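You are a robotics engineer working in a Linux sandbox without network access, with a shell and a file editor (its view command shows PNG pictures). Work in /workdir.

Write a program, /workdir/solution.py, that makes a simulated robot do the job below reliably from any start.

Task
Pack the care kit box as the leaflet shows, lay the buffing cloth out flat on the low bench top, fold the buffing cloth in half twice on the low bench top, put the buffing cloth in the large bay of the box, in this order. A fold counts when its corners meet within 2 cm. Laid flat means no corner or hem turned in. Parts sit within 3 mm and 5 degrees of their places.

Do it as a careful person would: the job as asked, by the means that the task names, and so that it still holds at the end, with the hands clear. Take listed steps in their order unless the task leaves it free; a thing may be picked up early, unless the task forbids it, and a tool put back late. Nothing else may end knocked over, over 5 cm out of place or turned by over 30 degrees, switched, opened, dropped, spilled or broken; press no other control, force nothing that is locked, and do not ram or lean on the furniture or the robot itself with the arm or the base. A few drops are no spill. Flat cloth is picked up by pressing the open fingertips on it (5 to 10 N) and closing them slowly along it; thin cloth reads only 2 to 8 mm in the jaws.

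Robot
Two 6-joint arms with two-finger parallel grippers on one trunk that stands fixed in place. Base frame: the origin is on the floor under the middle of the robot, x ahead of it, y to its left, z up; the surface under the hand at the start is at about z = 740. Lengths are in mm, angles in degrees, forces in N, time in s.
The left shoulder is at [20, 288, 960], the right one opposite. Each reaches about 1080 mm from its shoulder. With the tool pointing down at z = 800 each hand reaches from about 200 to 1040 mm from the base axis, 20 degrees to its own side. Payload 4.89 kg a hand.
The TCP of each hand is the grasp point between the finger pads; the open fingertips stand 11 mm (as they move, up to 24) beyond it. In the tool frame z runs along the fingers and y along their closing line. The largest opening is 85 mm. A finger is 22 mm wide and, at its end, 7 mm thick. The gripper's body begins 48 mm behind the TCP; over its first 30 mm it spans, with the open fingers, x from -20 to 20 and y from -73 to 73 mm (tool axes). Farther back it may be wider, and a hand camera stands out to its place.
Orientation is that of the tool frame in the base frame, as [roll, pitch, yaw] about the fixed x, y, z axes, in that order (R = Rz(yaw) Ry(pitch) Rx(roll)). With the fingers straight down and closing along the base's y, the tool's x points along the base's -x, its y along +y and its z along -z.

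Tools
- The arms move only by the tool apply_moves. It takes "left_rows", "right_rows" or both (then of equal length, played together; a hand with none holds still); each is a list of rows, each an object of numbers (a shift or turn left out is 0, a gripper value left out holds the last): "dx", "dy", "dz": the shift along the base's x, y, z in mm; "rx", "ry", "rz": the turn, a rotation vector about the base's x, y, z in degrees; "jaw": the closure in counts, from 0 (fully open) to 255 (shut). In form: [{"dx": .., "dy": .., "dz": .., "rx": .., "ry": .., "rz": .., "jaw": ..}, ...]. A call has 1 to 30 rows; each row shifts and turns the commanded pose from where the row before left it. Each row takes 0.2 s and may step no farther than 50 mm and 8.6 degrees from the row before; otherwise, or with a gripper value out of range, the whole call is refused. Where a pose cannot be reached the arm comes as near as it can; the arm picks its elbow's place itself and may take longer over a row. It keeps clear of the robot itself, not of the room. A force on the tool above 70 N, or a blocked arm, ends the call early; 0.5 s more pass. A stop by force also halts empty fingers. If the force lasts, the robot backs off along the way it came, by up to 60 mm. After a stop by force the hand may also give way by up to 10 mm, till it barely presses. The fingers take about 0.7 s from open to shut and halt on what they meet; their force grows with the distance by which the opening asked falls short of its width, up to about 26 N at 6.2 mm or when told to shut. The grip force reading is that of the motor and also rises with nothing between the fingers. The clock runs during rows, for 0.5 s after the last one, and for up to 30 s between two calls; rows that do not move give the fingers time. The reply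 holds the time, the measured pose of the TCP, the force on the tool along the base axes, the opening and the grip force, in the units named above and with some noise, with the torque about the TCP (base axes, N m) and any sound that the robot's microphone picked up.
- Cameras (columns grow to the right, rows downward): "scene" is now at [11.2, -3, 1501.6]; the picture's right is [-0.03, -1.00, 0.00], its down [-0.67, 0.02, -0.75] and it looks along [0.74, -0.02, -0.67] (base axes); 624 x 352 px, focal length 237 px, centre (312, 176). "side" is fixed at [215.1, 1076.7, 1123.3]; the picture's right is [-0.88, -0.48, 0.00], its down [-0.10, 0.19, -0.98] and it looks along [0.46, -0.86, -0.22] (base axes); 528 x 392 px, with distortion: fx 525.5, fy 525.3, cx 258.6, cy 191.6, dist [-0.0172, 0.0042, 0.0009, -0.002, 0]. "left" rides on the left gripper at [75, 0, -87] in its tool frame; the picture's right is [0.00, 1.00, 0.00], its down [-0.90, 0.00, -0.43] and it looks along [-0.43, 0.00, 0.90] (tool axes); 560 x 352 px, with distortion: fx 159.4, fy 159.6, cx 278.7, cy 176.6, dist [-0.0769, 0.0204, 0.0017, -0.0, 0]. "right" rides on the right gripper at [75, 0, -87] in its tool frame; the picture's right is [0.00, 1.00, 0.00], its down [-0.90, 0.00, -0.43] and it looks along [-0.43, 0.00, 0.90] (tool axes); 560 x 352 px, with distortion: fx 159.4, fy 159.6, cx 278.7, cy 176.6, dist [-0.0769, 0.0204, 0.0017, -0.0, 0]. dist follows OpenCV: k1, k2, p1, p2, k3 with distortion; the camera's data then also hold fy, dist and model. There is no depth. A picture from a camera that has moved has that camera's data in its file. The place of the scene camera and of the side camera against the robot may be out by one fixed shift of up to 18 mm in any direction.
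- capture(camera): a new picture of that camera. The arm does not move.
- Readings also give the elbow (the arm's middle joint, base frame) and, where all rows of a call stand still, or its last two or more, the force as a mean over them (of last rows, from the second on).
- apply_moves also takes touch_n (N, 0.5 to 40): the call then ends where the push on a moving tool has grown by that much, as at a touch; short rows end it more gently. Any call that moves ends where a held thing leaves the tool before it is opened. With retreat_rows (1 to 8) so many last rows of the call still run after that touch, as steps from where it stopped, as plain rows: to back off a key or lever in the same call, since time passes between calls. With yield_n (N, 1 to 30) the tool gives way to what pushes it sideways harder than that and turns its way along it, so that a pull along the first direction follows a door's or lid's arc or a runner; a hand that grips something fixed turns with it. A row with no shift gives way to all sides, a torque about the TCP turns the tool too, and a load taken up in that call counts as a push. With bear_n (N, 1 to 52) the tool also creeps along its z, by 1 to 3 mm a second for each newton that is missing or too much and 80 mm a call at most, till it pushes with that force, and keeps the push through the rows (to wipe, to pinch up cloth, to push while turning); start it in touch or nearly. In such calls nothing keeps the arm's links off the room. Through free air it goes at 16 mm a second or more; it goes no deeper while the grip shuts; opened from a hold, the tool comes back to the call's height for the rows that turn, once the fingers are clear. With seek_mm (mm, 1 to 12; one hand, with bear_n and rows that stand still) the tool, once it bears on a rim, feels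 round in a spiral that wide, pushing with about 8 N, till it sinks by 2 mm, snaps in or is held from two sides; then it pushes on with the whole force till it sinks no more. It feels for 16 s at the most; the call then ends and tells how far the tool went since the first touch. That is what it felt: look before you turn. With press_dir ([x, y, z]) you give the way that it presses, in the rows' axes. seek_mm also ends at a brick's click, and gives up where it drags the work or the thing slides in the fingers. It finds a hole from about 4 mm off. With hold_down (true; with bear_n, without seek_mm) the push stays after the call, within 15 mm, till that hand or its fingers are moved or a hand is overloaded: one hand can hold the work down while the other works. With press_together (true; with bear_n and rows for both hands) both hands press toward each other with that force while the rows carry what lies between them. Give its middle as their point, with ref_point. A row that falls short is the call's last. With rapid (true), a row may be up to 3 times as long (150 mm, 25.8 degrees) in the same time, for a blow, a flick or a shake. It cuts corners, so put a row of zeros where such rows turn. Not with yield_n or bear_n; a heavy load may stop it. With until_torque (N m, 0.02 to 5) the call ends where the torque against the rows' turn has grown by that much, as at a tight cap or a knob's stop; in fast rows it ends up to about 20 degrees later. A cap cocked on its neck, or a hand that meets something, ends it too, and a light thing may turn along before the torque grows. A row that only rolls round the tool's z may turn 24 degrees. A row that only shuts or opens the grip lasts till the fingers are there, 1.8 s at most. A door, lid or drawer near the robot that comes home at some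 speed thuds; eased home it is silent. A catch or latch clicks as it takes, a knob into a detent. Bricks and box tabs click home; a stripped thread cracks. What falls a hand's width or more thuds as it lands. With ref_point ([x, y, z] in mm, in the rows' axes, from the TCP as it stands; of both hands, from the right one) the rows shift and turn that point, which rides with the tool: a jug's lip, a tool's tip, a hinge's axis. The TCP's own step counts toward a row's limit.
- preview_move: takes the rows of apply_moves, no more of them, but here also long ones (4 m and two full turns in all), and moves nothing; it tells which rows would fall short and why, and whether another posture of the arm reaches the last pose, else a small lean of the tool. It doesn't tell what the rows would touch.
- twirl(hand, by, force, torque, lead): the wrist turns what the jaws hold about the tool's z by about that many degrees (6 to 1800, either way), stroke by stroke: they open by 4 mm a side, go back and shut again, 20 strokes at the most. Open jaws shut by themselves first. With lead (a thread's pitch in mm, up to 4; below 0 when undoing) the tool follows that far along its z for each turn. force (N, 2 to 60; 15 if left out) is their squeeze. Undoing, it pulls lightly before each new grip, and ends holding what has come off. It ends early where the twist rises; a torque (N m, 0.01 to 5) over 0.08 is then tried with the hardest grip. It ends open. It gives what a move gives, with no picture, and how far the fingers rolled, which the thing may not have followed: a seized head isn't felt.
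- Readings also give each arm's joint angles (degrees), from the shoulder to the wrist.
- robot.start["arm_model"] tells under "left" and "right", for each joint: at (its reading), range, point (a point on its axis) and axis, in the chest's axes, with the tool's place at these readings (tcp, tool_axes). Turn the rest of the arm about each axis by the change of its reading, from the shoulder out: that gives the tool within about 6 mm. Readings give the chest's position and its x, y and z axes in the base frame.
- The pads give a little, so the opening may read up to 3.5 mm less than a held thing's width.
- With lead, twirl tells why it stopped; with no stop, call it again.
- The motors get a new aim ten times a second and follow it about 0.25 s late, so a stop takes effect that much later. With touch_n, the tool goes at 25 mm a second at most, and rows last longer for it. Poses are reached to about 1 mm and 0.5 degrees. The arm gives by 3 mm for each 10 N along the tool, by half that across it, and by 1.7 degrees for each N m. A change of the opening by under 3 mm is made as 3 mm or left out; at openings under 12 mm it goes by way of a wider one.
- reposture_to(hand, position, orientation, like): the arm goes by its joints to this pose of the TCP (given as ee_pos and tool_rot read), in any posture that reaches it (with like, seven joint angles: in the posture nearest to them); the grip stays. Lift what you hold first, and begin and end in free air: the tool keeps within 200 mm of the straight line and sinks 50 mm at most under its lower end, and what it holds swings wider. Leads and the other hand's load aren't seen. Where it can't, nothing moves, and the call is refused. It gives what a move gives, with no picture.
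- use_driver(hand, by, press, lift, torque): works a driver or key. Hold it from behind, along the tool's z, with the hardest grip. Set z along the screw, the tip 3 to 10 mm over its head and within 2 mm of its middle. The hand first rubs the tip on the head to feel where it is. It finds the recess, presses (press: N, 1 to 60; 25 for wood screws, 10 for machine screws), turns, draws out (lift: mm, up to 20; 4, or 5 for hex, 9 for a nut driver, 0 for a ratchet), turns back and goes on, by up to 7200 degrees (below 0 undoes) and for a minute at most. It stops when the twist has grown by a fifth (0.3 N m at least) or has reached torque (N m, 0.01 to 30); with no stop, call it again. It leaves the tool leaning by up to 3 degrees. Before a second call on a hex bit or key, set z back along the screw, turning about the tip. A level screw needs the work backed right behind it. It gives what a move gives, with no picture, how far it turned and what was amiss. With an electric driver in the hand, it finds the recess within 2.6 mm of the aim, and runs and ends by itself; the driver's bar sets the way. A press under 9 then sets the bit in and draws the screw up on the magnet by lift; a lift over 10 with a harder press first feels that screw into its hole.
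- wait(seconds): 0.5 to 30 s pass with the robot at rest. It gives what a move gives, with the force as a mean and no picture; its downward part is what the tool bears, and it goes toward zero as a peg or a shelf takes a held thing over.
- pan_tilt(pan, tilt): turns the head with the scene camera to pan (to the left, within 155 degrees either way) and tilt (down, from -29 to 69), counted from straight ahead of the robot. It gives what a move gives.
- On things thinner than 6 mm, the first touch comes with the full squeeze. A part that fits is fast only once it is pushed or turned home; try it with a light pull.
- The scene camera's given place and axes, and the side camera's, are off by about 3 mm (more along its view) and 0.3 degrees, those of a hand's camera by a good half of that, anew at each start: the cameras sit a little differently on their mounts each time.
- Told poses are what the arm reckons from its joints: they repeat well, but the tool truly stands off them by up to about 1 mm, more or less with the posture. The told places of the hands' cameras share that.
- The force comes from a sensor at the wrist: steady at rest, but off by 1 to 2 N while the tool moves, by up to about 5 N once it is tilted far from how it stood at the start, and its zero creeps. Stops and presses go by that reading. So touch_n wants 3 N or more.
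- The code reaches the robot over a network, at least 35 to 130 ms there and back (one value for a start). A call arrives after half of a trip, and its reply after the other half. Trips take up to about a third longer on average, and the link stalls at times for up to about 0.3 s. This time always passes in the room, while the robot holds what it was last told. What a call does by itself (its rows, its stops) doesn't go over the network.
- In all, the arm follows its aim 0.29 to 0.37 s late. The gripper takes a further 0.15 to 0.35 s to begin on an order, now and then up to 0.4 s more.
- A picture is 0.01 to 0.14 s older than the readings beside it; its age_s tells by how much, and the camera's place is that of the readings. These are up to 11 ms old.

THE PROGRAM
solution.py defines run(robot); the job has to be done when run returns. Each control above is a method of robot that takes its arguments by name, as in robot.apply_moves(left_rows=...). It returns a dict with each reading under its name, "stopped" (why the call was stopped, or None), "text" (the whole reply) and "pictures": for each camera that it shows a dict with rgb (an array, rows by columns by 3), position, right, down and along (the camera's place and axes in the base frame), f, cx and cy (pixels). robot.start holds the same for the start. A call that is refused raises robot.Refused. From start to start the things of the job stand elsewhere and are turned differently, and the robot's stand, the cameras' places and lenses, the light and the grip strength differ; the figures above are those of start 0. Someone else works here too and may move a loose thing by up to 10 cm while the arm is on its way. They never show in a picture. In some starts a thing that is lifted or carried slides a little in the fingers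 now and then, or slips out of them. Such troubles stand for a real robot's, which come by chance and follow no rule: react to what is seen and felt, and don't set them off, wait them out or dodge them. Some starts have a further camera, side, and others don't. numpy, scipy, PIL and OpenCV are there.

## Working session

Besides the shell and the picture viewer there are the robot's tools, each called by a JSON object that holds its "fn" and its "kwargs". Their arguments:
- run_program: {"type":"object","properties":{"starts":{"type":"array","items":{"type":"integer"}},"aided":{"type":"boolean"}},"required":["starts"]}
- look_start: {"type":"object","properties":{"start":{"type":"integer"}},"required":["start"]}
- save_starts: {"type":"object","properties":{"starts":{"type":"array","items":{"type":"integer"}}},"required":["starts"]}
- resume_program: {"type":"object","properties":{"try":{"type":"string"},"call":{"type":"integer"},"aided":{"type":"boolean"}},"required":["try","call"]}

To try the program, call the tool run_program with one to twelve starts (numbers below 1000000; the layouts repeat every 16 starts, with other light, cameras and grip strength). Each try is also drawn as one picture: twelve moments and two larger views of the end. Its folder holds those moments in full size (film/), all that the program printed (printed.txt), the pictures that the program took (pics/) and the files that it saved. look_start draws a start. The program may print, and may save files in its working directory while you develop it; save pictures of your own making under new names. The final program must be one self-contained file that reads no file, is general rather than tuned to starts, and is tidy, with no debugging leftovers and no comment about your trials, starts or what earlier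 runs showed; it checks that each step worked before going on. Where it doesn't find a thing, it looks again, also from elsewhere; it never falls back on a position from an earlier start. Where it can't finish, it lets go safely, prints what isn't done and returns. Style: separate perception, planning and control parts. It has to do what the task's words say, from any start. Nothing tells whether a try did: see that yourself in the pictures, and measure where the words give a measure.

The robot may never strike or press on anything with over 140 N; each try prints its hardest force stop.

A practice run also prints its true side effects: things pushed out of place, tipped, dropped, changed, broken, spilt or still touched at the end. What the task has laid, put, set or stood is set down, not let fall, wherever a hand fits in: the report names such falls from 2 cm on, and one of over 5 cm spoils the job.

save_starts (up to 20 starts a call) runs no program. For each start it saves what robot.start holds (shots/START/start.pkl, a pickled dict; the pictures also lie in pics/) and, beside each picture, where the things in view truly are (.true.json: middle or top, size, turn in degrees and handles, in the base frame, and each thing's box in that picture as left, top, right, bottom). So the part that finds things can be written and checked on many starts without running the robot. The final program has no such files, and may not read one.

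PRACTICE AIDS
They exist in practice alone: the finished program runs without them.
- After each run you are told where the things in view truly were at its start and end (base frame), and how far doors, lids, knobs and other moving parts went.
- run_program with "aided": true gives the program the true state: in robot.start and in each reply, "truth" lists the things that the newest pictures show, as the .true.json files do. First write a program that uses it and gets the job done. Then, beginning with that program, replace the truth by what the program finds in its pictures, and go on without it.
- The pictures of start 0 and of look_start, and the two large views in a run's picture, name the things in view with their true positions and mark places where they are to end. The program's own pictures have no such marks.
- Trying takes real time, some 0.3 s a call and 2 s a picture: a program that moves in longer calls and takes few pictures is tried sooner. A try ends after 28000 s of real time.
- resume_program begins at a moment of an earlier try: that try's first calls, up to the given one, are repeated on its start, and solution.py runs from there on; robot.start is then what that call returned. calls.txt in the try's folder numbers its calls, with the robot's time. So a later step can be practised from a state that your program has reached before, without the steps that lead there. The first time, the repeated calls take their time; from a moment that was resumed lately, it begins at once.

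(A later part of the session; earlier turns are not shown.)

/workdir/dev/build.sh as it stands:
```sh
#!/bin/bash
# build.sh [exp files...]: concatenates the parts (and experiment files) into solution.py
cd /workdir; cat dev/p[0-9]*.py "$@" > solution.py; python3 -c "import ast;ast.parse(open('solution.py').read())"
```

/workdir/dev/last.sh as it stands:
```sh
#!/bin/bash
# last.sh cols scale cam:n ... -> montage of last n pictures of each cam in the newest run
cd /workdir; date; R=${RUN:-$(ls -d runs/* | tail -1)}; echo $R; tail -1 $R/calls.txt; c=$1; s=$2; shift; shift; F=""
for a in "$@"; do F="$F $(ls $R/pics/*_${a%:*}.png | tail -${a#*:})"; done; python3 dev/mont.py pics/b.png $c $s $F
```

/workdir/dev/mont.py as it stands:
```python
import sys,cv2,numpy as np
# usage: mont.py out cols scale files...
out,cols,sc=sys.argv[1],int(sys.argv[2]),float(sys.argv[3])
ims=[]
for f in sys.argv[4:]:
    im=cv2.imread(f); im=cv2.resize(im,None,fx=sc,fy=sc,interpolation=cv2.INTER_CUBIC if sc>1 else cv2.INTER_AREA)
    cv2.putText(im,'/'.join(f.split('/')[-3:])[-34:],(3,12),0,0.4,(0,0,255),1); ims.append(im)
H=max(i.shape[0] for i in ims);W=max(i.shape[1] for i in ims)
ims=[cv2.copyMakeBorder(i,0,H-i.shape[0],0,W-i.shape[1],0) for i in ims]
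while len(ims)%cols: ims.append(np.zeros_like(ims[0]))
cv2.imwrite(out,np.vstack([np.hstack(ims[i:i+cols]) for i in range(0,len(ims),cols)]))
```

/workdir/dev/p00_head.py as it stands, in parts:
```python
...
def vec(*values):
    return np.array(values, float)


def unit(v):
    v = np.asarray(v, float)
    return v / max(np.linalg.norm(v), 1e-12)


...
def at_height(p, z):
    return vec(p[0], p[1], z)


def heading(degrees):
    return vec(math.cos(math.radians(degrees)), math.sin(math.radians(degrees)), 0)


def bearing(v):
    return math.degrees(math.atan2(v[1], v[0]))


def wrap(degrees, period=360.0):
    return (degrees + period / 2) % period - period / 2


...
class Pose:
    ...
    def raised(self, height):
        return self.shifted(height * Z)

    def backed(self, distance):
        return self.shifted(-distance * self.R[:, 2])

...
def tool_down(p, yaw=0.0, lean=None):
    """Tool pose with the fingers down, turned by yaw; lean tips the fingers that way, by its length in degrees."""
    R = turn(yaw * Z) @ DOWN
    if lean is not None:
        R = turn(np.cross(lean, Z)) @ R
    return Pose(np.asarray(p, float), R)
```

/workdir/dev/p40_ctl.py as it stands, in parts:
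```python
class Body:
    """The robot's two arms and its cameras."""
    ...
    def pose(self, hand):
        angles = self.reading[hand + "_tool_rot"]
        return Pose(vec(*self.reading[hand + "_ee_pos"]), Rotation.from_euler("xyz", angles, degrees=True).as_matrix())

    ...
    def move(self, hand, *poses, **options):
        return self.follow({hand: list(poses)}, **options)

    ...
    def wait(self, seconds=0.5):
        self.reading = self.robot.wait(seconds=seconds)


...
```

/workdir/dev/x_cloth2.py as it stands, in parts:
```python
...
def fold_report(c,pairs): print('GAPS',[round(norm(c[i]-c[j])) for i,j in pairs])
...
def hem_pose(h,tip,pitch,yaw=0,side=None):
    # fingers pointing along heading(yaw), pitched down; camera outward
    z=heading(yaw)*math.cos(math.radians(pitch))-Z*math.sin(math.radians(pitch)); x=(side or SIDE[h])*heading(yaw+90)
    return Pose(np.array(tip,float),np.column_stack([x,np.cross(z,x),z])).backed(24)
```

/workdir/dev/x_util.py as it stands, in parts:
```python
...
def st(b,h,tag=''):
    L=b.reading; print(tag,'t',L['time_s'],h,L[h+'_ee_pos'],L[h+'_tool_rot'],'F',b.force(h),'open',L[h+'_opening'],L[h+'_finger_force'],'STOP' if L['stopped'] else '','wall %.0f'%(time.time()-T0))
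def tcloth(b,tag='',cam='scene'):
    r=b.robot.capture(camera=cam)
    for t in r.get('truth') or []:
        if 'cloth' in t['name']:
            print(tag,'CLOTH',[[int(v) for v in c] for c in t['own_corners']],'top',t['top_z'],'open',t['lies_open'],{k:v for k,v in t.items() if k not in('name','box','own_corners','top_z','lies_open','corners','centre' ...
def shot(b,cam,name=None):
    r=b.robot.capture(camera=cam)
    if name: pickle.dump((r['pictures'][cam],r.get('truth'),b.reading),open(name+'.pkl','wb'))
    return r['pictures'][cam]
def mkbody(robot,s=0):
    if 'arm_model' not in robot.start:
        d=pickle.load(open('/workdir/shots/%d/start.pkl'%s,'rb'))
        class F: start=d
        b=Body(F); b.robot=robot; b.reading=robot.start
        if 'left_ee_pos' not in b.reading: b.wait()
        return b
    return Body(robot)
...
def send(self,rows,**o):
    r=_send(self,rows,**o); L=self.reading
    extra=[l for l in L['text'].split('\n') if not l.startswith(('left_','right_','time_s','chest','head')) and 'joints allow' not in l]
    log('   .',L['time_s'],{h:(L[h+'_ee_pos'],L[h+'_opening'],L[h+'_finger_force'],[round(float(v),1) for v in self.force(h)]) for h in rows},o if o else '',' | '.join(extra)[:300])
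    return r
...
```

View /workdir/pics/b.png

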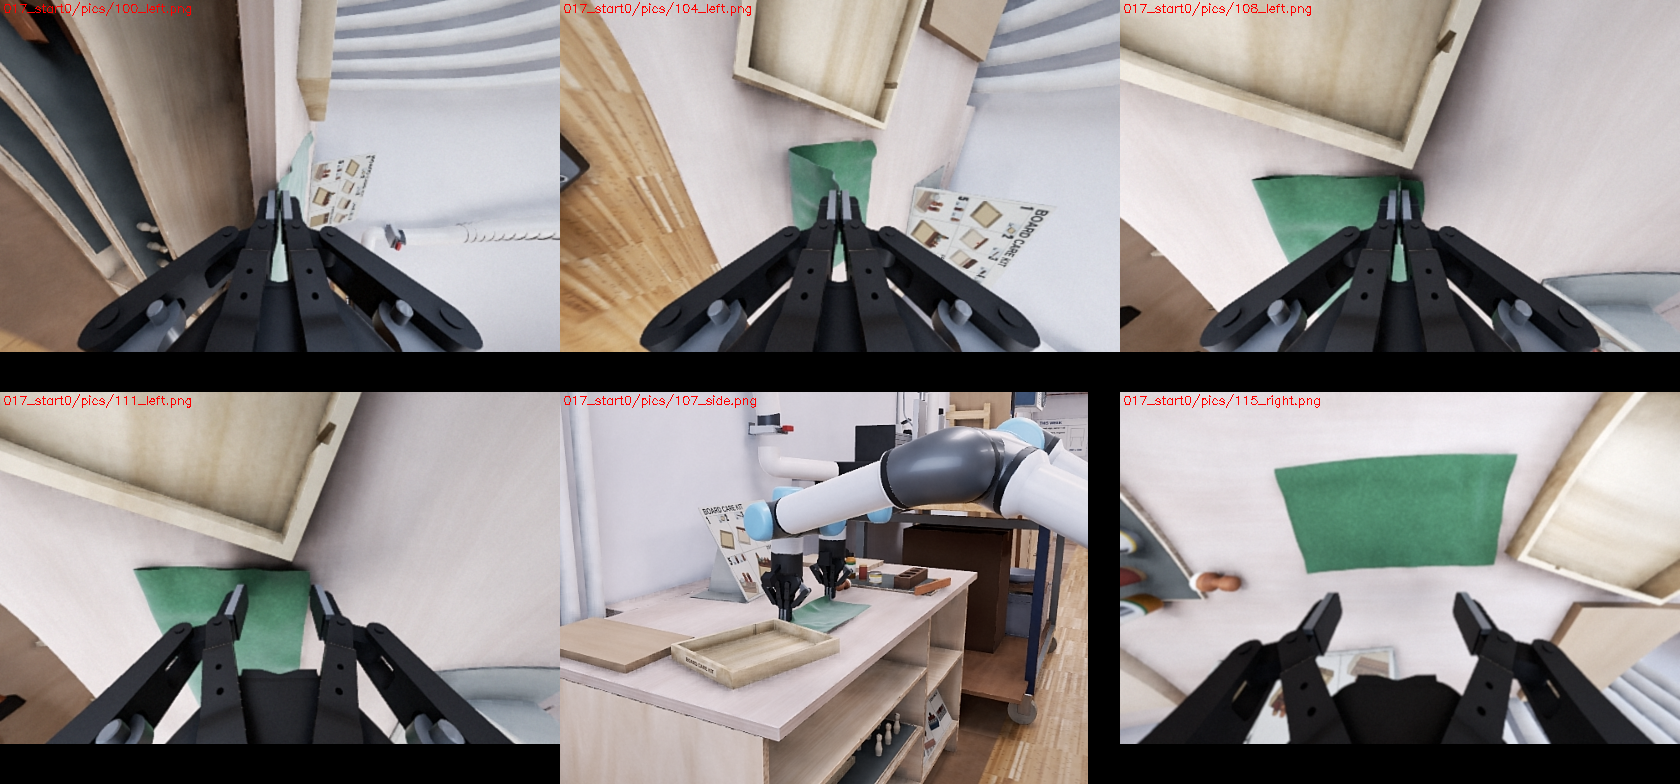

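```bash
cd /workdir
cat > dev/e12.py <<'E'
def run(robot):
    b=mkbody(robot); Body.aim=Body.pose; h='right'
    c=tcloth(b); e=unit(c[1]-c[2]); n=np.cross(e,Z); m=(c[1]+c[2])/2-73*n; yaw=bearing(n)
    # left end leads: e -> -X
    p=at_height(m+30*e,741)
    g=tool_down(p,yaw).backed(12)
    b.move(h,g.raised(50),g.raised(10),jaw=85); b.move(h,g.raised(-12),touch_n=3); st(b,h)
    dy=wrap(180-bearing(e)); goal=vec(596+146-30,-79,0); N=14
    b.send({h:[{}]+[dict(dx=(goal[0]-p[0])/N,dy=(goal[1]-p[1])/N,rz=dy/N)]*N+[{}]},bear_n=5,press_dir=[0,0,-1]); st(b,h)
    b.move(h,b.pose(h).raised(60)); c=tcloth(b)
    b.move(h,tool_down([760,-79,900])); shot(b,h); b.wait()
    e=unit((c[0]+c[1]-c[2]-c[3])*vec(1,1,0)); s=np.cross(e,Z)   # s: toward the fold side?
    print(e,s)
    T=(c[0]+c[1])/2+70*s; d=612-T[0]; T=vec(612,T[1],739)
    b.move(h,hem_pose(h,[560,T[1],800],45),hem_pose(h,[570,T[1],750],15),jaw=45); b.wait()
    b.move(h,hem_pose(h,T,15),step=15); b.send({h:[{'jaw':255},{}]}); st(b,h); tcloth(b); shot(b,h)
    m1=(c[2]+c[3])/2+70*s+(d-4)*e; y1=bearing(-e)
    def at(s,z,p,yaw): return hem_pose(h,at_height(T+(m1-T)*s,z),p,yaw)
    b.move(h,at(0,755,15,0),at(.15,790,30,0),at(.45,860,55,y1/2),step=20); tcloth(b); shot(b,'side')
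    b.move(h,at(.6,850,70,y1),at(.9,780,85,y1),at(1,752,88,y1),step=20); tcloth(b); shot(b,'side'); shot(b,h)
    b.send({h:[{'jaw':100},{},{}]}); tcloth(b)
    b.move(h,b.pose(h).raised(60),step=15); c=tcloth(b); fold_report(c,list(itertools.combinations(range(4),2)))
    b.move(h,tool_down([c.mean(0)[0]-80,c.mean(0)[1],860]),jaw=85); shot(b,'right','fold2'); b.wait()
E
dev/build.sh dev/x_util.py dev/x_cloth.py dev/x_cloth2.py dev/e12.py
```

```text
(no output)
```

{"fn": "resume_program", "kwargs": {"try": "017_start0", "call": 92, "aided": true}}

```text
start 0: the program ran to its end; ended at 164 s after 29 calls; force stops 0; side effects: none; picture: runs/018_start0/film.png
truly, at the start (base frame, mm): care kit box middle [812.0, 246.0, 756.0], turned 163.0 degrees; box divider middle [658.0, -471.0, 762.0], turned -105.0 degrees; well rack middle [750.0, -535.0, 767.0], turned -90.0 degrees; board oil bottle middle [959.0, -512.0, 794.0], turned 79.0 degrees; beeswax tin middle [847.0, -463.0, 769.0], turned 2.0 degrees; wax applicator middle [919.0, -368.0, 754.0], turned 153.0 degrees; sanding cork middle [904.0, -493.0, 776.0], turned -40.0 degrees; buffing cloth middle [836.0, -201.0, 757.0], its own corners [[710.0, -202.0, 743.0], [812.0, -231.0, 741.0], [938.0, -119.0, 741.0], [830.0, -276.0, 741.0]], 27% lying open; low bench top top [1010.0, -200.0, 740.0], turned -90.0 degrees; large bay of the box top [821.0, 276.0, 746.0], turned 163.0 degrees; care kit job board middle [805.0, -535.0, 750.0], turned -90.0 degrees
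truly, at the end (base frame, mm): care kit box middle [812.0, 246.0, 756.0], turned 163.0 degrees; box divider middle [658.0, -471.0, 762.0], turned -105.0 degrees; well rack middle [750.0, -535.0, 767.0], turned -90.0 degrees; board oil bottle middle [959.0, -512.0, 794.0], turned 79.0 degrees; beeswax tin middle [847.0, -463.0, 769.0], turned 2.0 degrees; wax applicator middle [919.0, -368.0, 754.0], turned 153.0 degrees; sanding cork middle [904.0, -493.0, 776.0], turned -40.0 degrees; buffing cloth middle [740.0, -77.0, 741.0], its own corners [[595.0, -2.0, 746.0], [603.0, -8.0, 734.0], [892.0, -16.0, 741.0], [890.0, -13.0, 746.0]], 51% lying open; low bench top top [1010.0, -200.0, 740.0], turned -90.0 degrees; large bay of the box top [821.0, 276.0, 746.0], turned 163.0 degrees
 CLOTH [[891, 70, 750], [887, 66, 741], [905, -222, 741], [908, -220, 747]] top 750.0 open 0.51 {}
 t 130.0 right [821.6, -52.8, 752.0] [-180.0, -0.1, -176.6] F [-0.2  0.3  1.7] open 85.1 0.1 STOP wall 57
 t 134.0 right [713.8, -79.7, 751.6] [-179.9, 0.1, -90.3] F [2.1 0.3 6.1] open 85.8 0.5  wall 71
 CLOTH [[595, -2, 746], [603, -8, 734], [892, -16, 741], [890, -13, 746]] top 747.0 open 0.51 {}
[-0.99947118  0.03251704 -0.        ] [ 0.03251704  0.99947118 -0.        ]
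 t 149.2 right [586.0, 64.5, 745.2] [-105.2, 0.0, -90.1] F [-4.27 -4.83 -0.78] open 0.0 18.4  wall 89
 CLOTH [[595, -2, 746], [603, -8, 734], [892, -16, 741], [890, -13, 746]] top 747.0 open 0.51 {}
 CLOTH [[595, -2, 746], [603, -8, 734], [892, -16, 741], [890, -13, 746]] top 747.0 open 0.51 {}
 CLOTH [[595, -2, 746], [603, -8, 734], [892, -16, 741], [890, -13, 746]] top 747.0 open 0.51 {}
 CLOTH [[595, -2, 746], [603, -8, 734], [892, -16, 741], [890, -13, 746]] top 747.0 open 0.51 {}
 CLOTH [[595, -2, 746], [603, -8, 734], [892, -16, 741], [890, -13, 746]] top 747.0 open 0.51 {}
GAPS [16, 297, 295, 289, 287, 6]
```

```bash
cd /workdir; dev/last.sh 3 1 right:4 side:2
```

```text
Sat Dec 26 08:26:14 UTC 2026
runs/018_start0
121 163.7 s wait
```

View /workdir/pics/b.png

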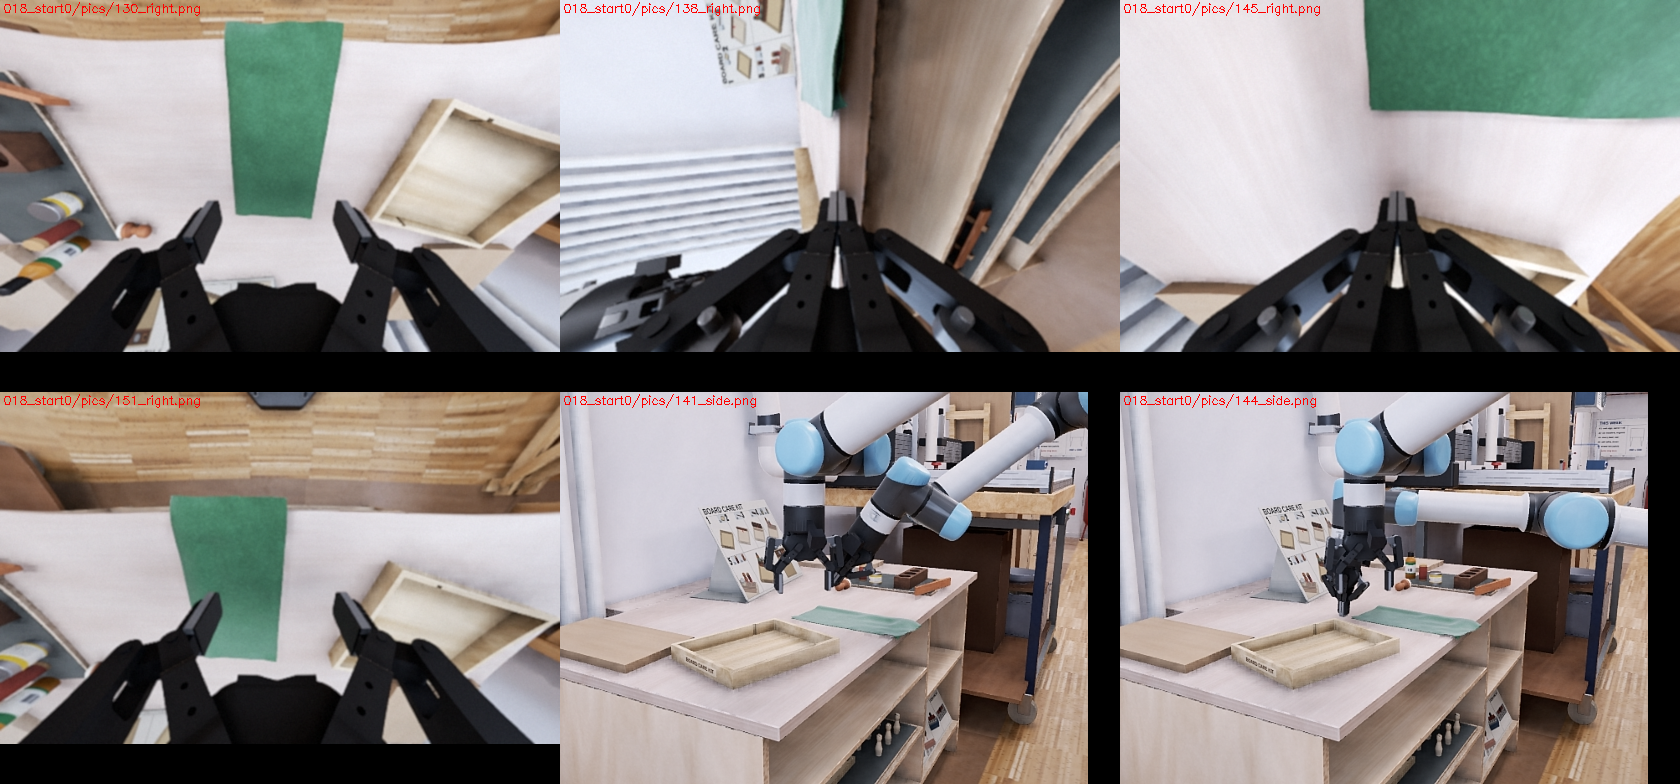

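```bash
cd /workdir; grep wait runs/018_start0/calls.txt | tail -4; python3 - <<'E'
s=open('dev/e12.py').read()
i=s.index("    c=tcloth(b); e=unit(c[1]"); j=s.index("    e=unit((c[0]+c[1]")
s=s[:i]+"    c=tcloth(b)\n"+s[j:].replace("s=np.cross(e,Z)","s=np.cross(Z,e)").replace("print(e,s)","")
open('dev/e13.py','w').write(s)
E
dev/build.sh dev/x_util.py dev/x_cloth.py dev/x_cloth2.py dev/e13.py
```

```text
92 126.7 s wait
101 139.9 s wait
103 145.3 s wait
121 163.7 s wait
```

{"fn": "resume_program", "kwargs": {"try": "018_start0", "call": 101, "aided": true}}

```text
start 0: the program ran to its end; ended at 164 s after 21 calls; force stops 0; side effects: none; picture: runs/019_start0/film.png
truly, at the start (base frame, mm): care kit box middle [812.0, 246.0, 756.0], turned 163.0 degrees; box divider middle [658.0, -471.0, 762.0], turned -105.0 degrees; well rack middle [750.0, -535.0, 767.0], turned -90.0 degrees; board oil bottle middle [959.0, -512.0, 794.0], turned 79.0 degrees; beeswax tin middle [847.0, -463.0, 769.0], turned 2.0 degrees; wax applicator middle [919.0, -368.0, 754.0], turned 153.0 degrees; sanding cork middle [904.0, -493.0, 776.0], turned -40.0 degrees; buffing cloth middle [836.0, -201.0, 757.0], its own corners [[710.0, -202.0, 743.0], [812.0, -231.0, 741.0], [938.0, -119.0, 741.0], [830.0, -276.0, 741.0]], 27% lying open; low bench top top [1010.0, -200.0, 740.0], turned -90.0 degrees; large bay of the box top [821.0, 276.0, 746.0], turned 163.0 degrees; care kit job board middle [805.0, -535.0, 750.0], turned -90.0 degrees
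truly, at the end (base frame, mm): care kit box middle [812.0, 246.0, 756.0], turned 163.0 degrees; box divider middle [658.0, -471.0, 762.0], turned -105.0 degrees; well rack middle [750.0, -535.0, 767.0], turned -90.0 degrees; board oil bottle middle [959.0, -512.0, 794.0], turned 79.0 degrees; beeswax tin middle [847.0, -463.0, 769.0], turned 2.0 degrees; wax applicator middle [919.0, -368.0, 754.0], turned 153.0 degrees; sanding cork middle [904.0, -493.0, 776.0], turned -40.0 degrees; buffing cloth middle [827.0, -81.0, 743.0], its own corners [[908.0, -13.0, 741.0], [898.0, -20.0, 753.0], [891.0, -16.0, 741.0], [890.0, -13.0, 741.0]], 27% lying open; low bench top top [1010.0, -200.0, 740.0], turned -90.0 degrees; large bay of the box top [821.0, 276.0, 746.0], turned 163.0 degrees
 CLOTH [[595, -2, 746], [603, -8, 734], [892, -16, 741], [890, -13, 746]] top 747.0 open 0.51 {}
 t 149.3 right [587.2, -75.4, 745.8] [-104.5, 0.0, -89.9] F [-3.11 -4.54  0.41] open 2.9 25.6  wall 46
 CLOTH [[594, -1, 747], [602, -9, 733], [891, -16, 741], [889, -13, 746]] top 749.0 open 0.51 {}
 CLOTH [[686, -29, 846], [688, -52, 835], [891, -16, 741], [889, -13, 746]] top 880.0 open 0.32 {}
 CLOTH [[901, -17, 764], [853, -23, 758], [891, -16, 741], [890, -13, 746]] top 777.0 open 0.24 {}
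 CLOTH [[908, -13, 741], [898, -20, 753], [891, -16, 741], [890, -13, 741]] top 756.0 open 0.27 {}
 CLOTH [[908, -13, 741], [898, -20, 753], [891, -16, 741], [890, -13, 741]] top 756.0 open 0.27 {}
GAPS [17, 17, 18, 14, 16, 3]
```

```bash
cd /workdir; dev/last.sh 3 1 right:3 side:2
```

```text
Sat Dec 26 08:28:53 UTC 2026
runs/019_start0
122 164.4 s wait
```

View /workdir/pics/b.png

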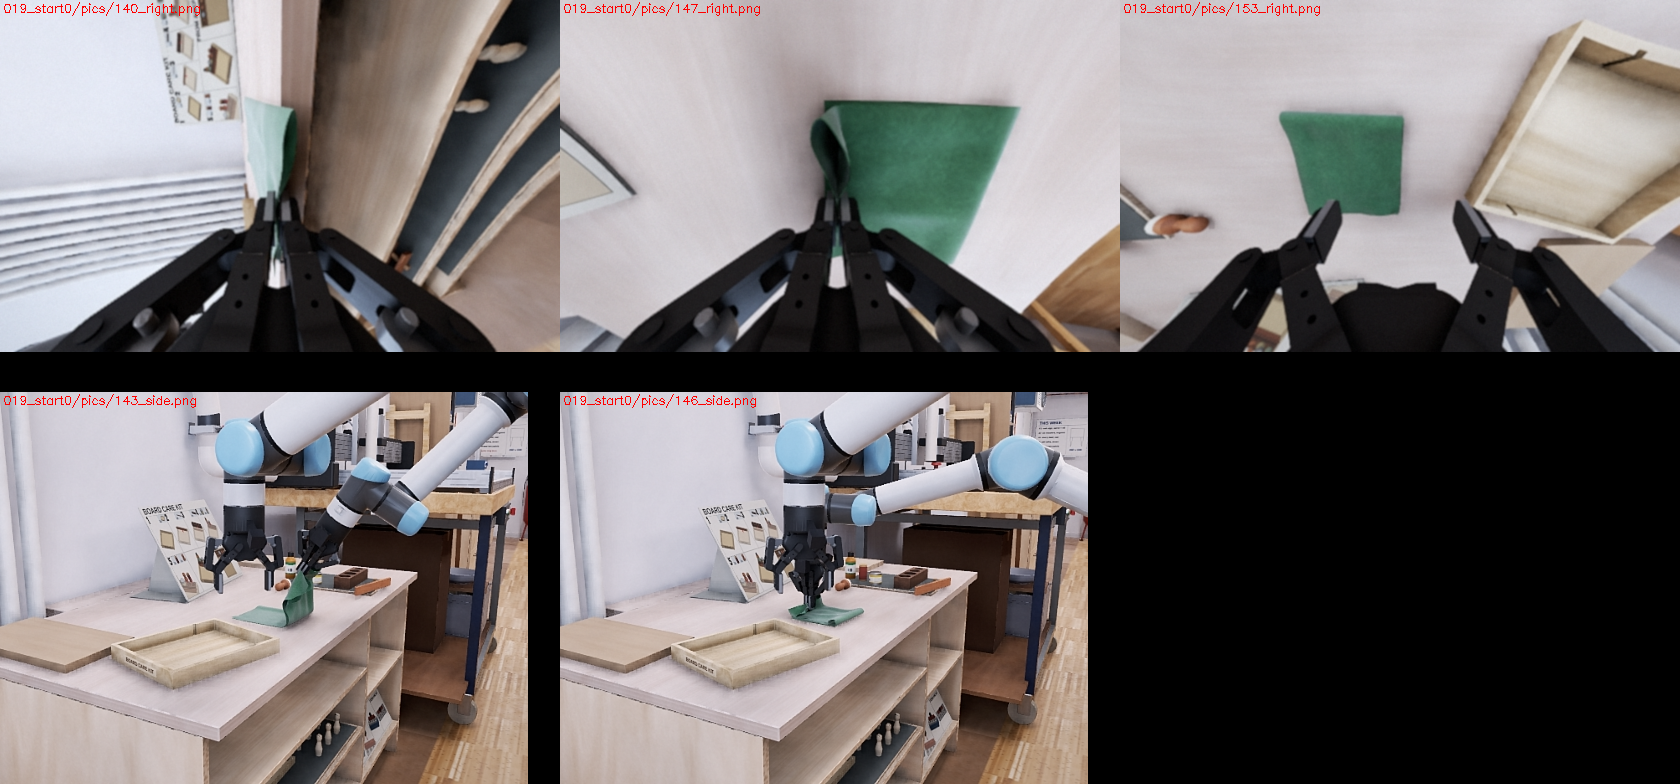

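```bash
cd /workdir
cat > dev/e14.py <<'E'
def run(robot):
    b=mkbody(robot); Body.aim=Body.pose; h='right'
    c=tcloth(b); b.move('left',tool_down([600,350,950]))
    e=unit((c[0]+c[1]-c[2]-c[3])*vec(1,1,0)); s=np.cross(Z,e); off=38
    T=(c[0]+c[1])/2+off*s; d=612-T[0]; T=vec(612,T[1],739)
    b.move(h,hem_pose(h,[560,T[1],800],45),hem_pose(h,[570,T[1],750],15),jaw=45)
    b.move(h,hem_pose(h,T,15),step=15); b.send({h:[{'jaw':255},{}]}); st(b,h)
    m1=(c[2]+c[3])/2+off*s+(d+4)*e; y1=bearing(-e)
    def at(s,z,p,yaw): return hem_pose(h,at_height(T+(m1-T)*s,z),p,yaw)
    b.move(h,at(0,755,15,0),at(.15,790,30,0),at(.45,860,55,y1/2),step=20); tcloth(b)
    b.move(h,at(.6,850,70,y1),at(.9,780,85,y1),at(1,752,88,y1),step=20); tcloth(b); shot(b,h)
    b.send({h:[{'jaw':100},{},{}]})
    b.move(h,b.pose(h).raised(60),step=15); c=tcloth(b); fold_report(c,list(itertools.combinations(range(4),2)))
    b.move(h,tool_down([c.mean(0)[0]-80,c.mean(0)[1],860]),jaw=85); shot(b,'right','fold2'); b.move(h,tool_down([600,-300,950])); b.wait()
    # turn the open side to the front
    h='left'; K=c.mean(0); p=at_height(K+73*e+73*s,741)
    g=tool_down(p,y1-90).backed(12)
    b.move(h,g.raised(80),g.raised(14),jaw=85); b.move(h,g.raised(-12),touch_n=3)
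    goal=vec(596+73,0,0); N=14; dy=90-y1
    b.send({h:[{}]+[dict(dx=(goal[0]-p[0])/N,dy=(goal[1]-p[1])/N,rz=dy/N)]*N+[{}]},bear_n=5,press_dir=[0,0,-1])
    b.move(h,b.pose(h).raised(60)); c=tcloth(b); fold_report(c,list(itertools.combinations(range(4),2)))
    b.move(h,tool_down([700,0,860])); shot(b,h); b.wait()
    K=c.mean(0); T=vec(612,K[1]-45,739)
    b.move(h,hem_pose(h,[560,T[1],800],45),hem_pose(h,[570,T[1],750],15),jaw=45)
    b.move(h,hem_pose(h,T,15),step=15); b.send({h:[{'jaw':255},{}]}); st(b,h); shot(b,h)
    b.move(h,hem_pose(h,T+16*Z,15),hem_pose(h,T+vec(40,0,60),40),hem_pose(h,T+vec(110,0,190),90),step=25); tcloth(b); shot(b,'side'); shot(b,h); b.wait()
    C=vec(821,276,746); a=-17; u=heading(a); v=heading(a+90); C=C+(73-45)*v
    def on(x,z,p=90): return hem_pose(h,C+x*u+z*Z,p,a)
    b.move(h,on(-110,190),step=25)
    b.move(h,on(-95,140),on(-55,110),on(35,35),on(55,14,85),step=15); tcloth(b); shot(b,'side'); shot(b,h)
    b.send({h:[{'jaw':150},{},{}]})
    b.move(h,b.pose(h).raised(60),step=15); c=tcloth(b); fold_report(c,list(itertools.combinations(range(4),2)))
    b.move(h,tool_down([840,276,880]),jaw=85); shot(b,h,'inbay'); b.wait()
E
dev/build.sh dev/x_util.py dev/x_cloth.py dev/x_cloth2.py dev/e14.py
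```

```text
(no output)
```

{"fn": "resume_program", "kwargs": {"try": "018_start0", "call": 101, "aided": true}}

```text
start 0: the program ran to its end; ended at 210 s after 45 calls; force stops 0; side effects: none; picture: runs/020_start0/film.png
truly, at the start (base frame, mm): care kit box middle [812.0, 246.0, 756.0], turned 163.0 degrees; box divider middle [658.0, -471.0, 762.0], turned -105.0 degrees; well rack middle [750.0, -535.0, 767.0], turned -90.0 degrees; board oil bottle middle [959.0, -512.0, 794.0], turned 79.0 degrees; beeswax tin middle [847.0, -463.0, 769.0], turned 2.0 degrees; wax applicator middle [919.0, -368.0, 754.0], turned 153.0 degrees; sanding cork middle [904.0, -493.0, 776.0], turned -40.0 degrees; buffing cloth middle [836.0, -201.0, 757.0], its own corners [[710.0, -202.0, 743.0], [812.0, -231.0, 741.0], [938.0, -119.0, 741.0], [830.0, -276.0, 741.0]], 27% lying open; low bench top top [1010.0, -200.0, 740.0], turned -90.0 degrees; large bay of the box top [821.0, 276.0, 746.0], turned 163.0 degrees; care kit job board middle [805.0, -535.0, 750.0], turned -90.0 degrees
truly, at the end (base frame, mm): care kit box middle [812.0, 246.0, 756.0], turned 163.0 degrees; box divider middle [658.0, -471.0, 762.0], turned -105.0 degrees; well rack middle [750.0, -535.0, 767.0], turned -90.0 degrees; board oil bottle middle [959.0, -512.0, 794.0], turned 79.0 degrees; beeswax tin middle [847.0, -463.0, 769.0], turned 2.0 degrees; wax applicator middle [919.0, -368.0, 754.0], turned 153.0 degrees; sanding cork middle [904.0, -493.0, 776.0], turned -40.0 degrees; buffing cloth middle [831.0, 288.0, 757.0], its own corners [[923.0, 326.0, 753.0], [907.0, 284.0, 746.0], [915.0, 316.0, 767.0], [921.0, 312.0, 756.0]], 20% lying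 open; low bench top top [1010.0, -200.0, 740.0], turned -90.0 degrees; large bay of the box top [821.0, 276.0, 746.0], turned 163.0 degrees; mdf backing board middle [1130.0, 350.0, 749.0], turned -90.0 degrees; care kit job board middle [805.0, -535.0, 750.0], turned -90.0 degrees
 CLOTH [[595, -2, 746], [603, -8, 734], [892, -16, 741], [890, -13, 746]] top 747.0 open 0.51 {}
 t 150.2 right [587.2, -42.0, 746.2] [-104.9, 0.5, -89.9] F [-4.01 -4.45  1.22] open 2.9 25.4  wall 16
 CLOTH [[721, -6, 873], [718, -16, 859], [891, -16, 741], [889, -13, 746]] top 875.0 open 0.33 {}
 CLOTH [[879, -13, 770], [861, -23, 763], [891, -16, 741], [890, -13, 745]] top 775.0 open 0.24 {}
 CLOTH [[903, -14, 741], [894, -21, 753], [891, -16, 741], [890, -13, 742]] top 759.0 open 0.26 {}
GAPS [17, 12, 13, 13, 14, 3]
 CLOTH [[595, 81, 739], [601, 72, 752], [597, 70, 739], [594, 69, 741]] top 760.0 open 0.27 {}
GAPS [17, 11, 12, 14, 13, 4]
 t 188.7 left [587.9, 28.2, 747.1] [104.6, -0.1, 90.0] F [-0.1  -4.16  6.53] open 3.5 25.9  wall 121
 CLOTH [[732, 78, 945], [746, 61, 936], [703, 59, 940], [718, 67, 946]] top 948.0 open 0.08 {}
 CLOTH [[907, 330, 778], [904, 292, 764], [871, 325, 772], [891, 324, 779]] top 785.0 open 0.17 {}
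 CLOTH [[923, 326, 753], [907, 284, 746], [915, 316, 767], [921, 312, 756]] top 781.0 open 0.2 {}
GAPS [45, 19, 14, 39, 33, 13]
```

```bash
cd /workdir; dev/last.sh 3 1 right:2 left:5 side:2
```

```text
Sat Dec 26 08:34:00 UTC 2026
runs/020_start0
146 210.3 s wait
```

View /workdir/pics/b.png

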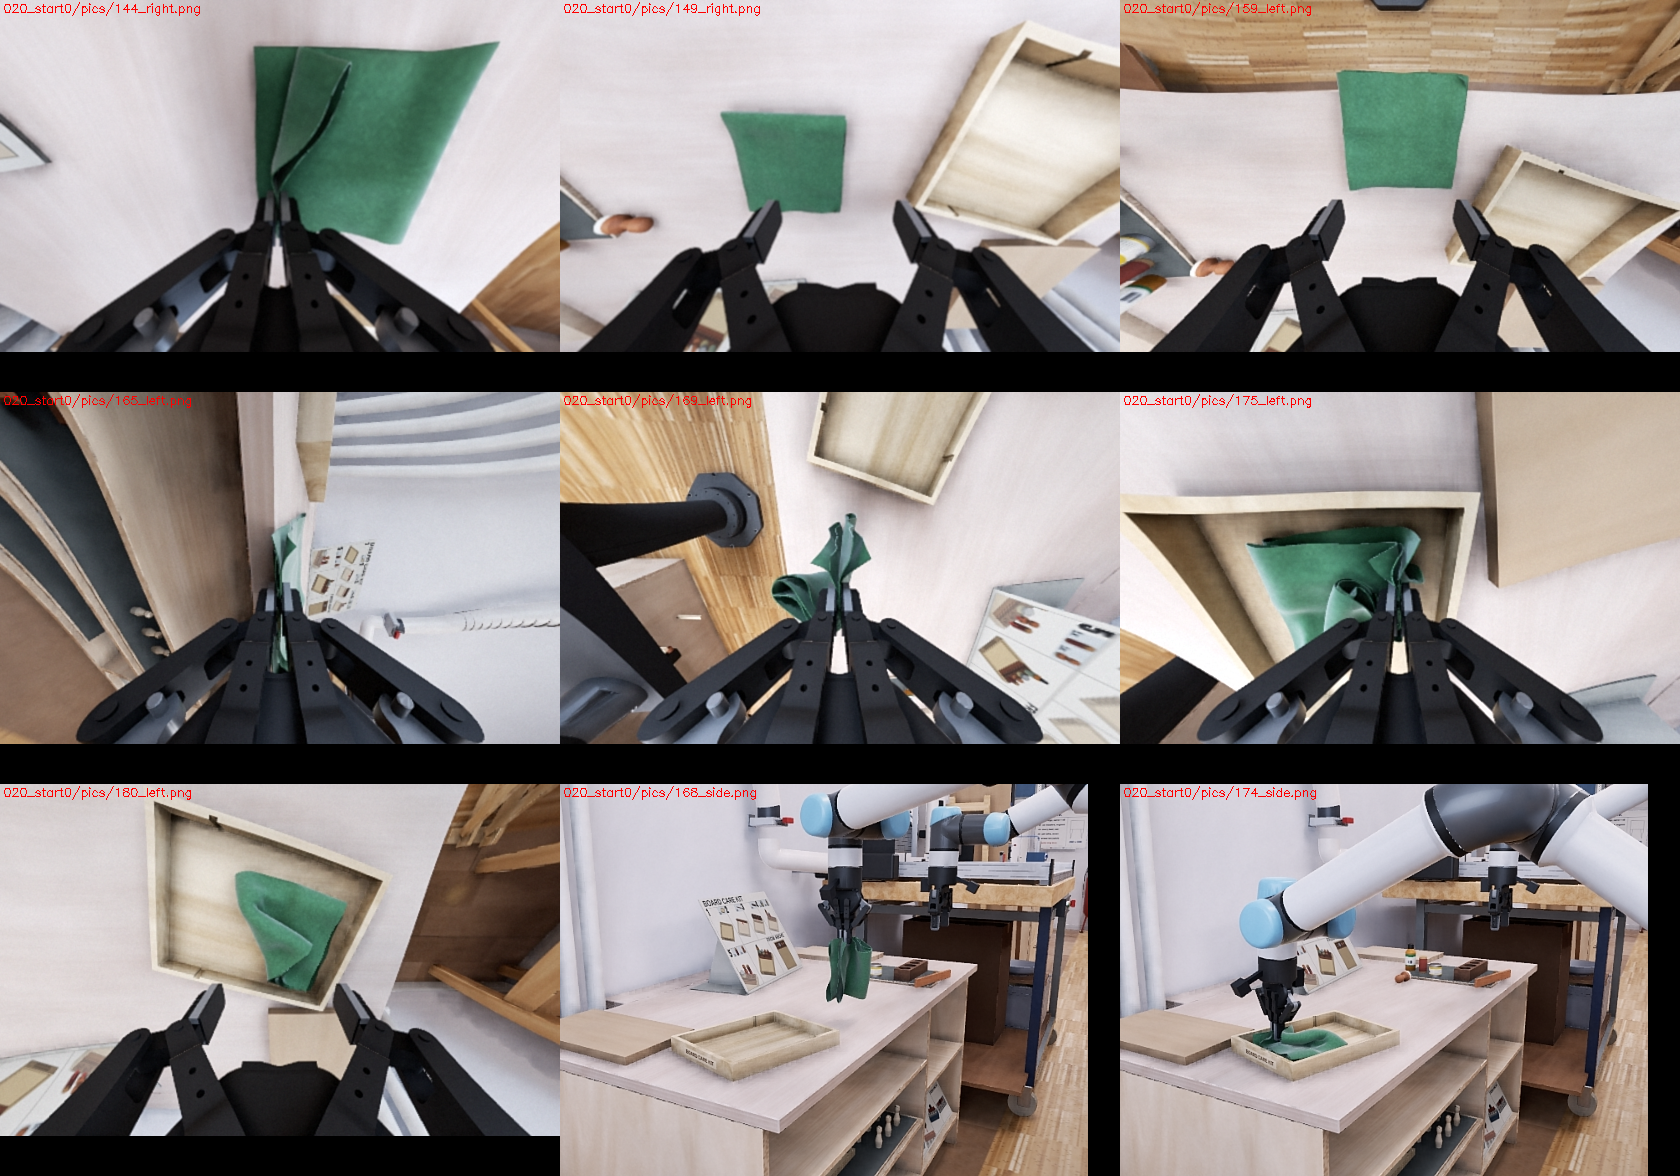

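```bash
cd /workdir; grep wait runs/020_start0/calls.txt | tail -4; cat > dev/e15.py <<'E'
def run(robot):
    b=mkbody(robot); Body.aim=Body.pose; h='left'
    c=tcloth(b); P6=list(itertools.combinations(range(4),2))
    K=c.mean(0); p=at_height(K+vec(-76,-70,0),741)
    g=tool_down(p,0).backed(12)
    b.move(h,g.raised(80),g.raised(14),jaw=85); b.move(h,g.raised(-12),touch_n=3)
    goal=vec(594+72,0,0); N=10
    b.send({h:[{}]+[dict(dx=(goal[0]-p[0])/N,dy=(goal[1]-p[1])/N)]*N+[{}]},bear_n=5,press_dir=[0,0,-1])
    b.move(h,b.pose(h).raised(60)); c=tcloth(b); fold_report(c,P6)
    b.move(h,tool_down([700,0,860])); shot(b,h)
    T=vec(612,0,741)
    b.move(h,hem_pose(h,[560,T[1],800],45),hem_pose(h,[570,T[1],750],15),jaw=50); b.wait()
    b.move(h,hem_pose(h,T,15),step=15); b.send({h:[{'jaw':255},{}]}); st(b,h); shot(b,h)
    b.move(h,hem_pose(h,T+16*Z,15),hem_pose(h,T+vec(20,0,70),40),hem_pose(h,T+vec(60,0,180),60),step=25); tcloth(b); shot(b,'side'); shot(b,h); b.wait()
    C=vec(821,276,746); a=-17; u=heading(a); v=heading(a+90)
    def on(x,z,p=60): return hem_pose(h,C+x*u+z*Z,p,a)
    b.move(h,on(70,180),step=25); tcloth(b); shot(b,'side')
    b.move(h,on(55,130),on(15,95),on(-40,35),on(-55,14,70),step=15); tcloth(b); shot(b,'side'); shot(b,h); st(b,h)
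    b.send({h:[{'jaw':160},{},{}]})
    b.move(h,b.pose(h).backed(60),step=15); c=tcloth(b); fold_report(c,P6)
    b.move(h,tool_down([840,276,880]),jaw=85); shot(b,h,'inbay'); b.wait()
E
dev/build.sh dev/x_util.py dev/x_cloth.py dev/x_cloth2.py dev/e15.py
```

```text
118 167.8 s wait
126 181.1 s wait
135 193.5 s wait
146 210.3 s wait
```

{"fn": "resume_program", "kwargs": {"try": "020_start0", "call": 118, "aided": true}}

```text
start 0: the program ran to its end; ended at 210 s after 31 calls; force stops 0; side effects: none; picture: runs/021_start0/film.png
truly, at the start (base frame, mm): care kit box middle [812.0, 246.0, 756.0], turned 163.0 degrees; box divider middle [658.0, -471.0, 762.0], turned -105.0 degrees; well rack middle [750.0, -535.0, 767.0], turned -90.0 degrees; board oil bottle middle [959.0, -512.0, 794.0], turned 79.0 degrees; beeswax tin middle [847.0, -463.0, 769.0], turned 2.0 degrees; wax applicator middle [919.0, -368.0, 754.0], turned 153.0 degrees; sanding cork middle [904.0, -493.0, 776.0], turned -40.0 degrees; buffing cloth middle [836.0, -201.0, 757.0], its own corners [[710.0, -202.0, 743.0], [812.0, -231.0, 741.0], [938.0, -119.0, 741.0], [830.0, -276.0, 741.0]], 27% lying open; low bench top top [1010.0, -200.0, 740.0], turned -90.0 degrees; large bay of the box top [821.0, 276.0, 746.0], turned 163.0 degrees; care kit job board middle [805.0, -535.0, 750.0], turned -90.0 degrees
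truly, at the end (base frame, mm): care kit box middle [812.0, 246.0, 756.0], turned 163.0 degrees; box divider middle [658.0, -471.0, 762.0], turned -105.0 degrees; well rack middle [750.0, -535.0, 767.0], turned -90.0 degrees; board oil bottle middle [959.0, -512.0, 794.0], turned 79.0 degrees; beeswax tin middle [847.0, -463.0, 769.0], turned 2.0 degrees; wax applicator middle [919.0, -368.0, 754.0], turned 153.0 degrees; sanding cork middle [904.0, -493.0, 776.0], turned -40.0 degrees; buffing cloth middle [822.0, 280.0, 752.0], its own corners [[918.0, 315.0, 747.0], [912.0, 313.0, 761.0], [877.0, 333.0, 747.0], [908.0, 318.0, 748.0]], 26% lying open; low bench top top [1010.0, -200.0, 740.0], turned -90.0 degrees; large bay of the box top [821.0, 276.0, 746.0], turned 163.0 degrees; mdf backing board middle [1130.0, 350.0, 749.0], turned -90.0 degrees; care kit job board middle [805.0, -535.0, 750.0], turned -90.0 degrees
 CLOTH [[903, -14, 741], [894, -21, 753], [891, -16, 741], [890, -13, 742]] top 759.0 open 0.26 {}
 CLOTH [[751, 72, 741], [742, 65, 753], [740, 70, 741], [739, 73, 742]] top 759.0 open 0.26 {}
GAPS [17, 11, 12, 13, 14, 3]
 t 188.4 left [587.6, 0.5, 747.3] [104.9, 0.1, 89.8] F [ 0.42 -4.3   4.46] open 3.5 25.7  wall 119
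 CLOTH [[687, 54, 781], [705, 61, 800], [664, 50, 789], [682, 59, 786]] top 937.0 open 0.1 {}
 CLOTH [[907, 305, 786], [929, 308, 803], [884, 306, 794], [904, 312, 791]] top 942.0 open 0.08 {}
 CLOTH [[916, 316, 747], [909, 313, 765], [877, 333, 747], [907, 318, 750]] top 777.0 open 0.25 {}
 t 200.8 left [760.1, 294.2, 782.1] [159.9, 0.2, 72.8] F [ 1.2 -1.   1.4] open 3.2 25.9  wall 208
 CLOTH [[918, 315, 747], [912, 313, 761], [877, 333, 747], [908, 318, 748]] top 766.0 open 0.26 {}
GAPS [15, 45, 10, 43, 14, 34]
```

```bash
cd /workdir; dev/last.sh 3 1 left:5 side:3
```

```text
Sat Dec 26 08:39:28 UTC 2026
runs/021_start0
149 209.6 s wait
```

View /workdir/pics/b.png

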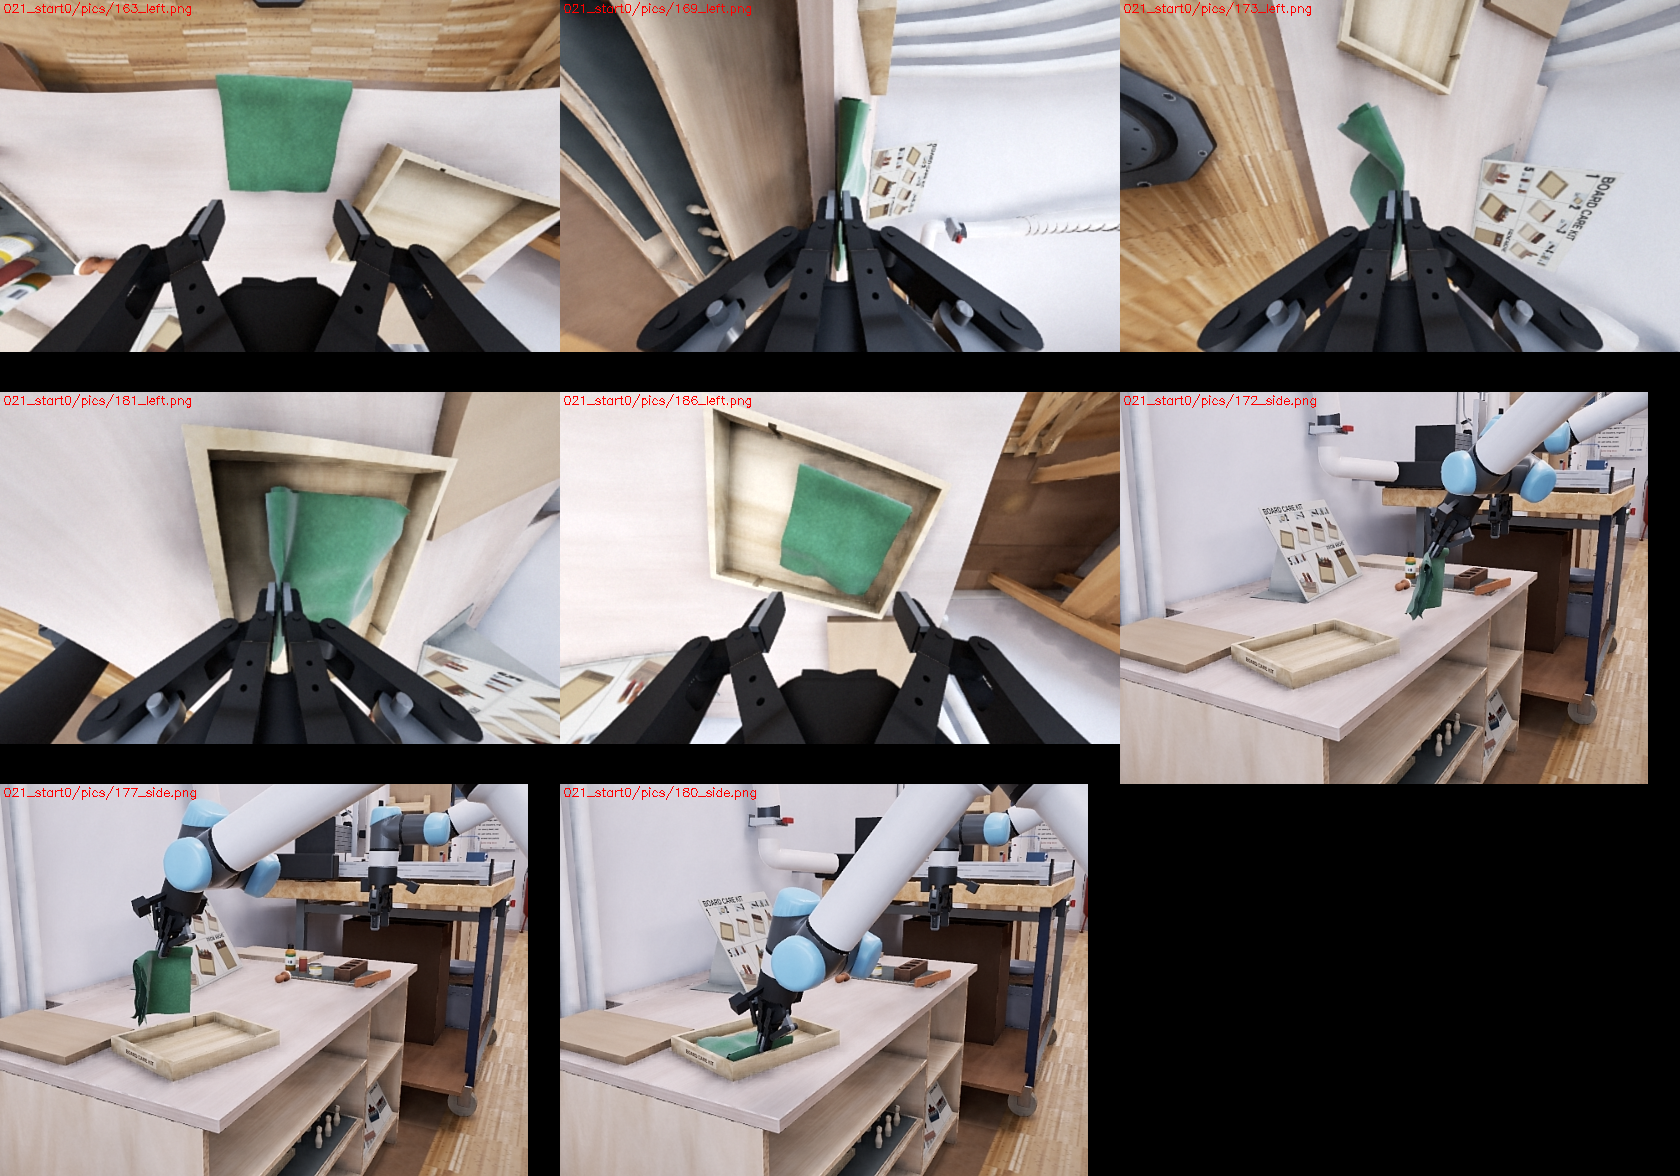

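```bash
cd /workdir; grep wait runs/021_start0/calls.txt | tail -3; cat > dev/e16.py <<'E'
def run(robot):
    b=mkbody(robot); Body.aim=Body.pose; h='left'; P6=list(itertools.combinations(range(4),2))
    C=vec(821,276,746); a=-17; u=heading(a); v=heading(a+90)
    def on(x,z,p=60): return hem_pose(h,C+x*u+z*Z,p,a)
    b.move(h,on(0,195),on(150,195),on(150,150),step=25); tcloth(b)
    b.move(h,on(94,118),on(45,75),step=15); tcloth(b); shot(b,'side'); shot(b,h)
    b.move(h,on(0,38),step=15); tcloth(b); shot(b,h)
    b.move(h,on(-55,14,70),step=15); tcloth(b); shot(b,'side'); shot(b,h); st(b,h)
    b.send({h:[{'jaw':160},{},{}]})
    b.move(h,b.pose(h).backed(60),step=15); c=tcloth(b); fold_report(c,P6)
    b.move(h,tool_down([840,276,880]),jaw=85); shot(b,h,'inbay'); b.wait()
E
dev/build.sh dev/x_util.py dev/x_cloth.py dev/x_cloth2.py dev/e16.py
```

```text
128 184.7 s wait
136 192.8 s wait
149 209.6 s wait
```

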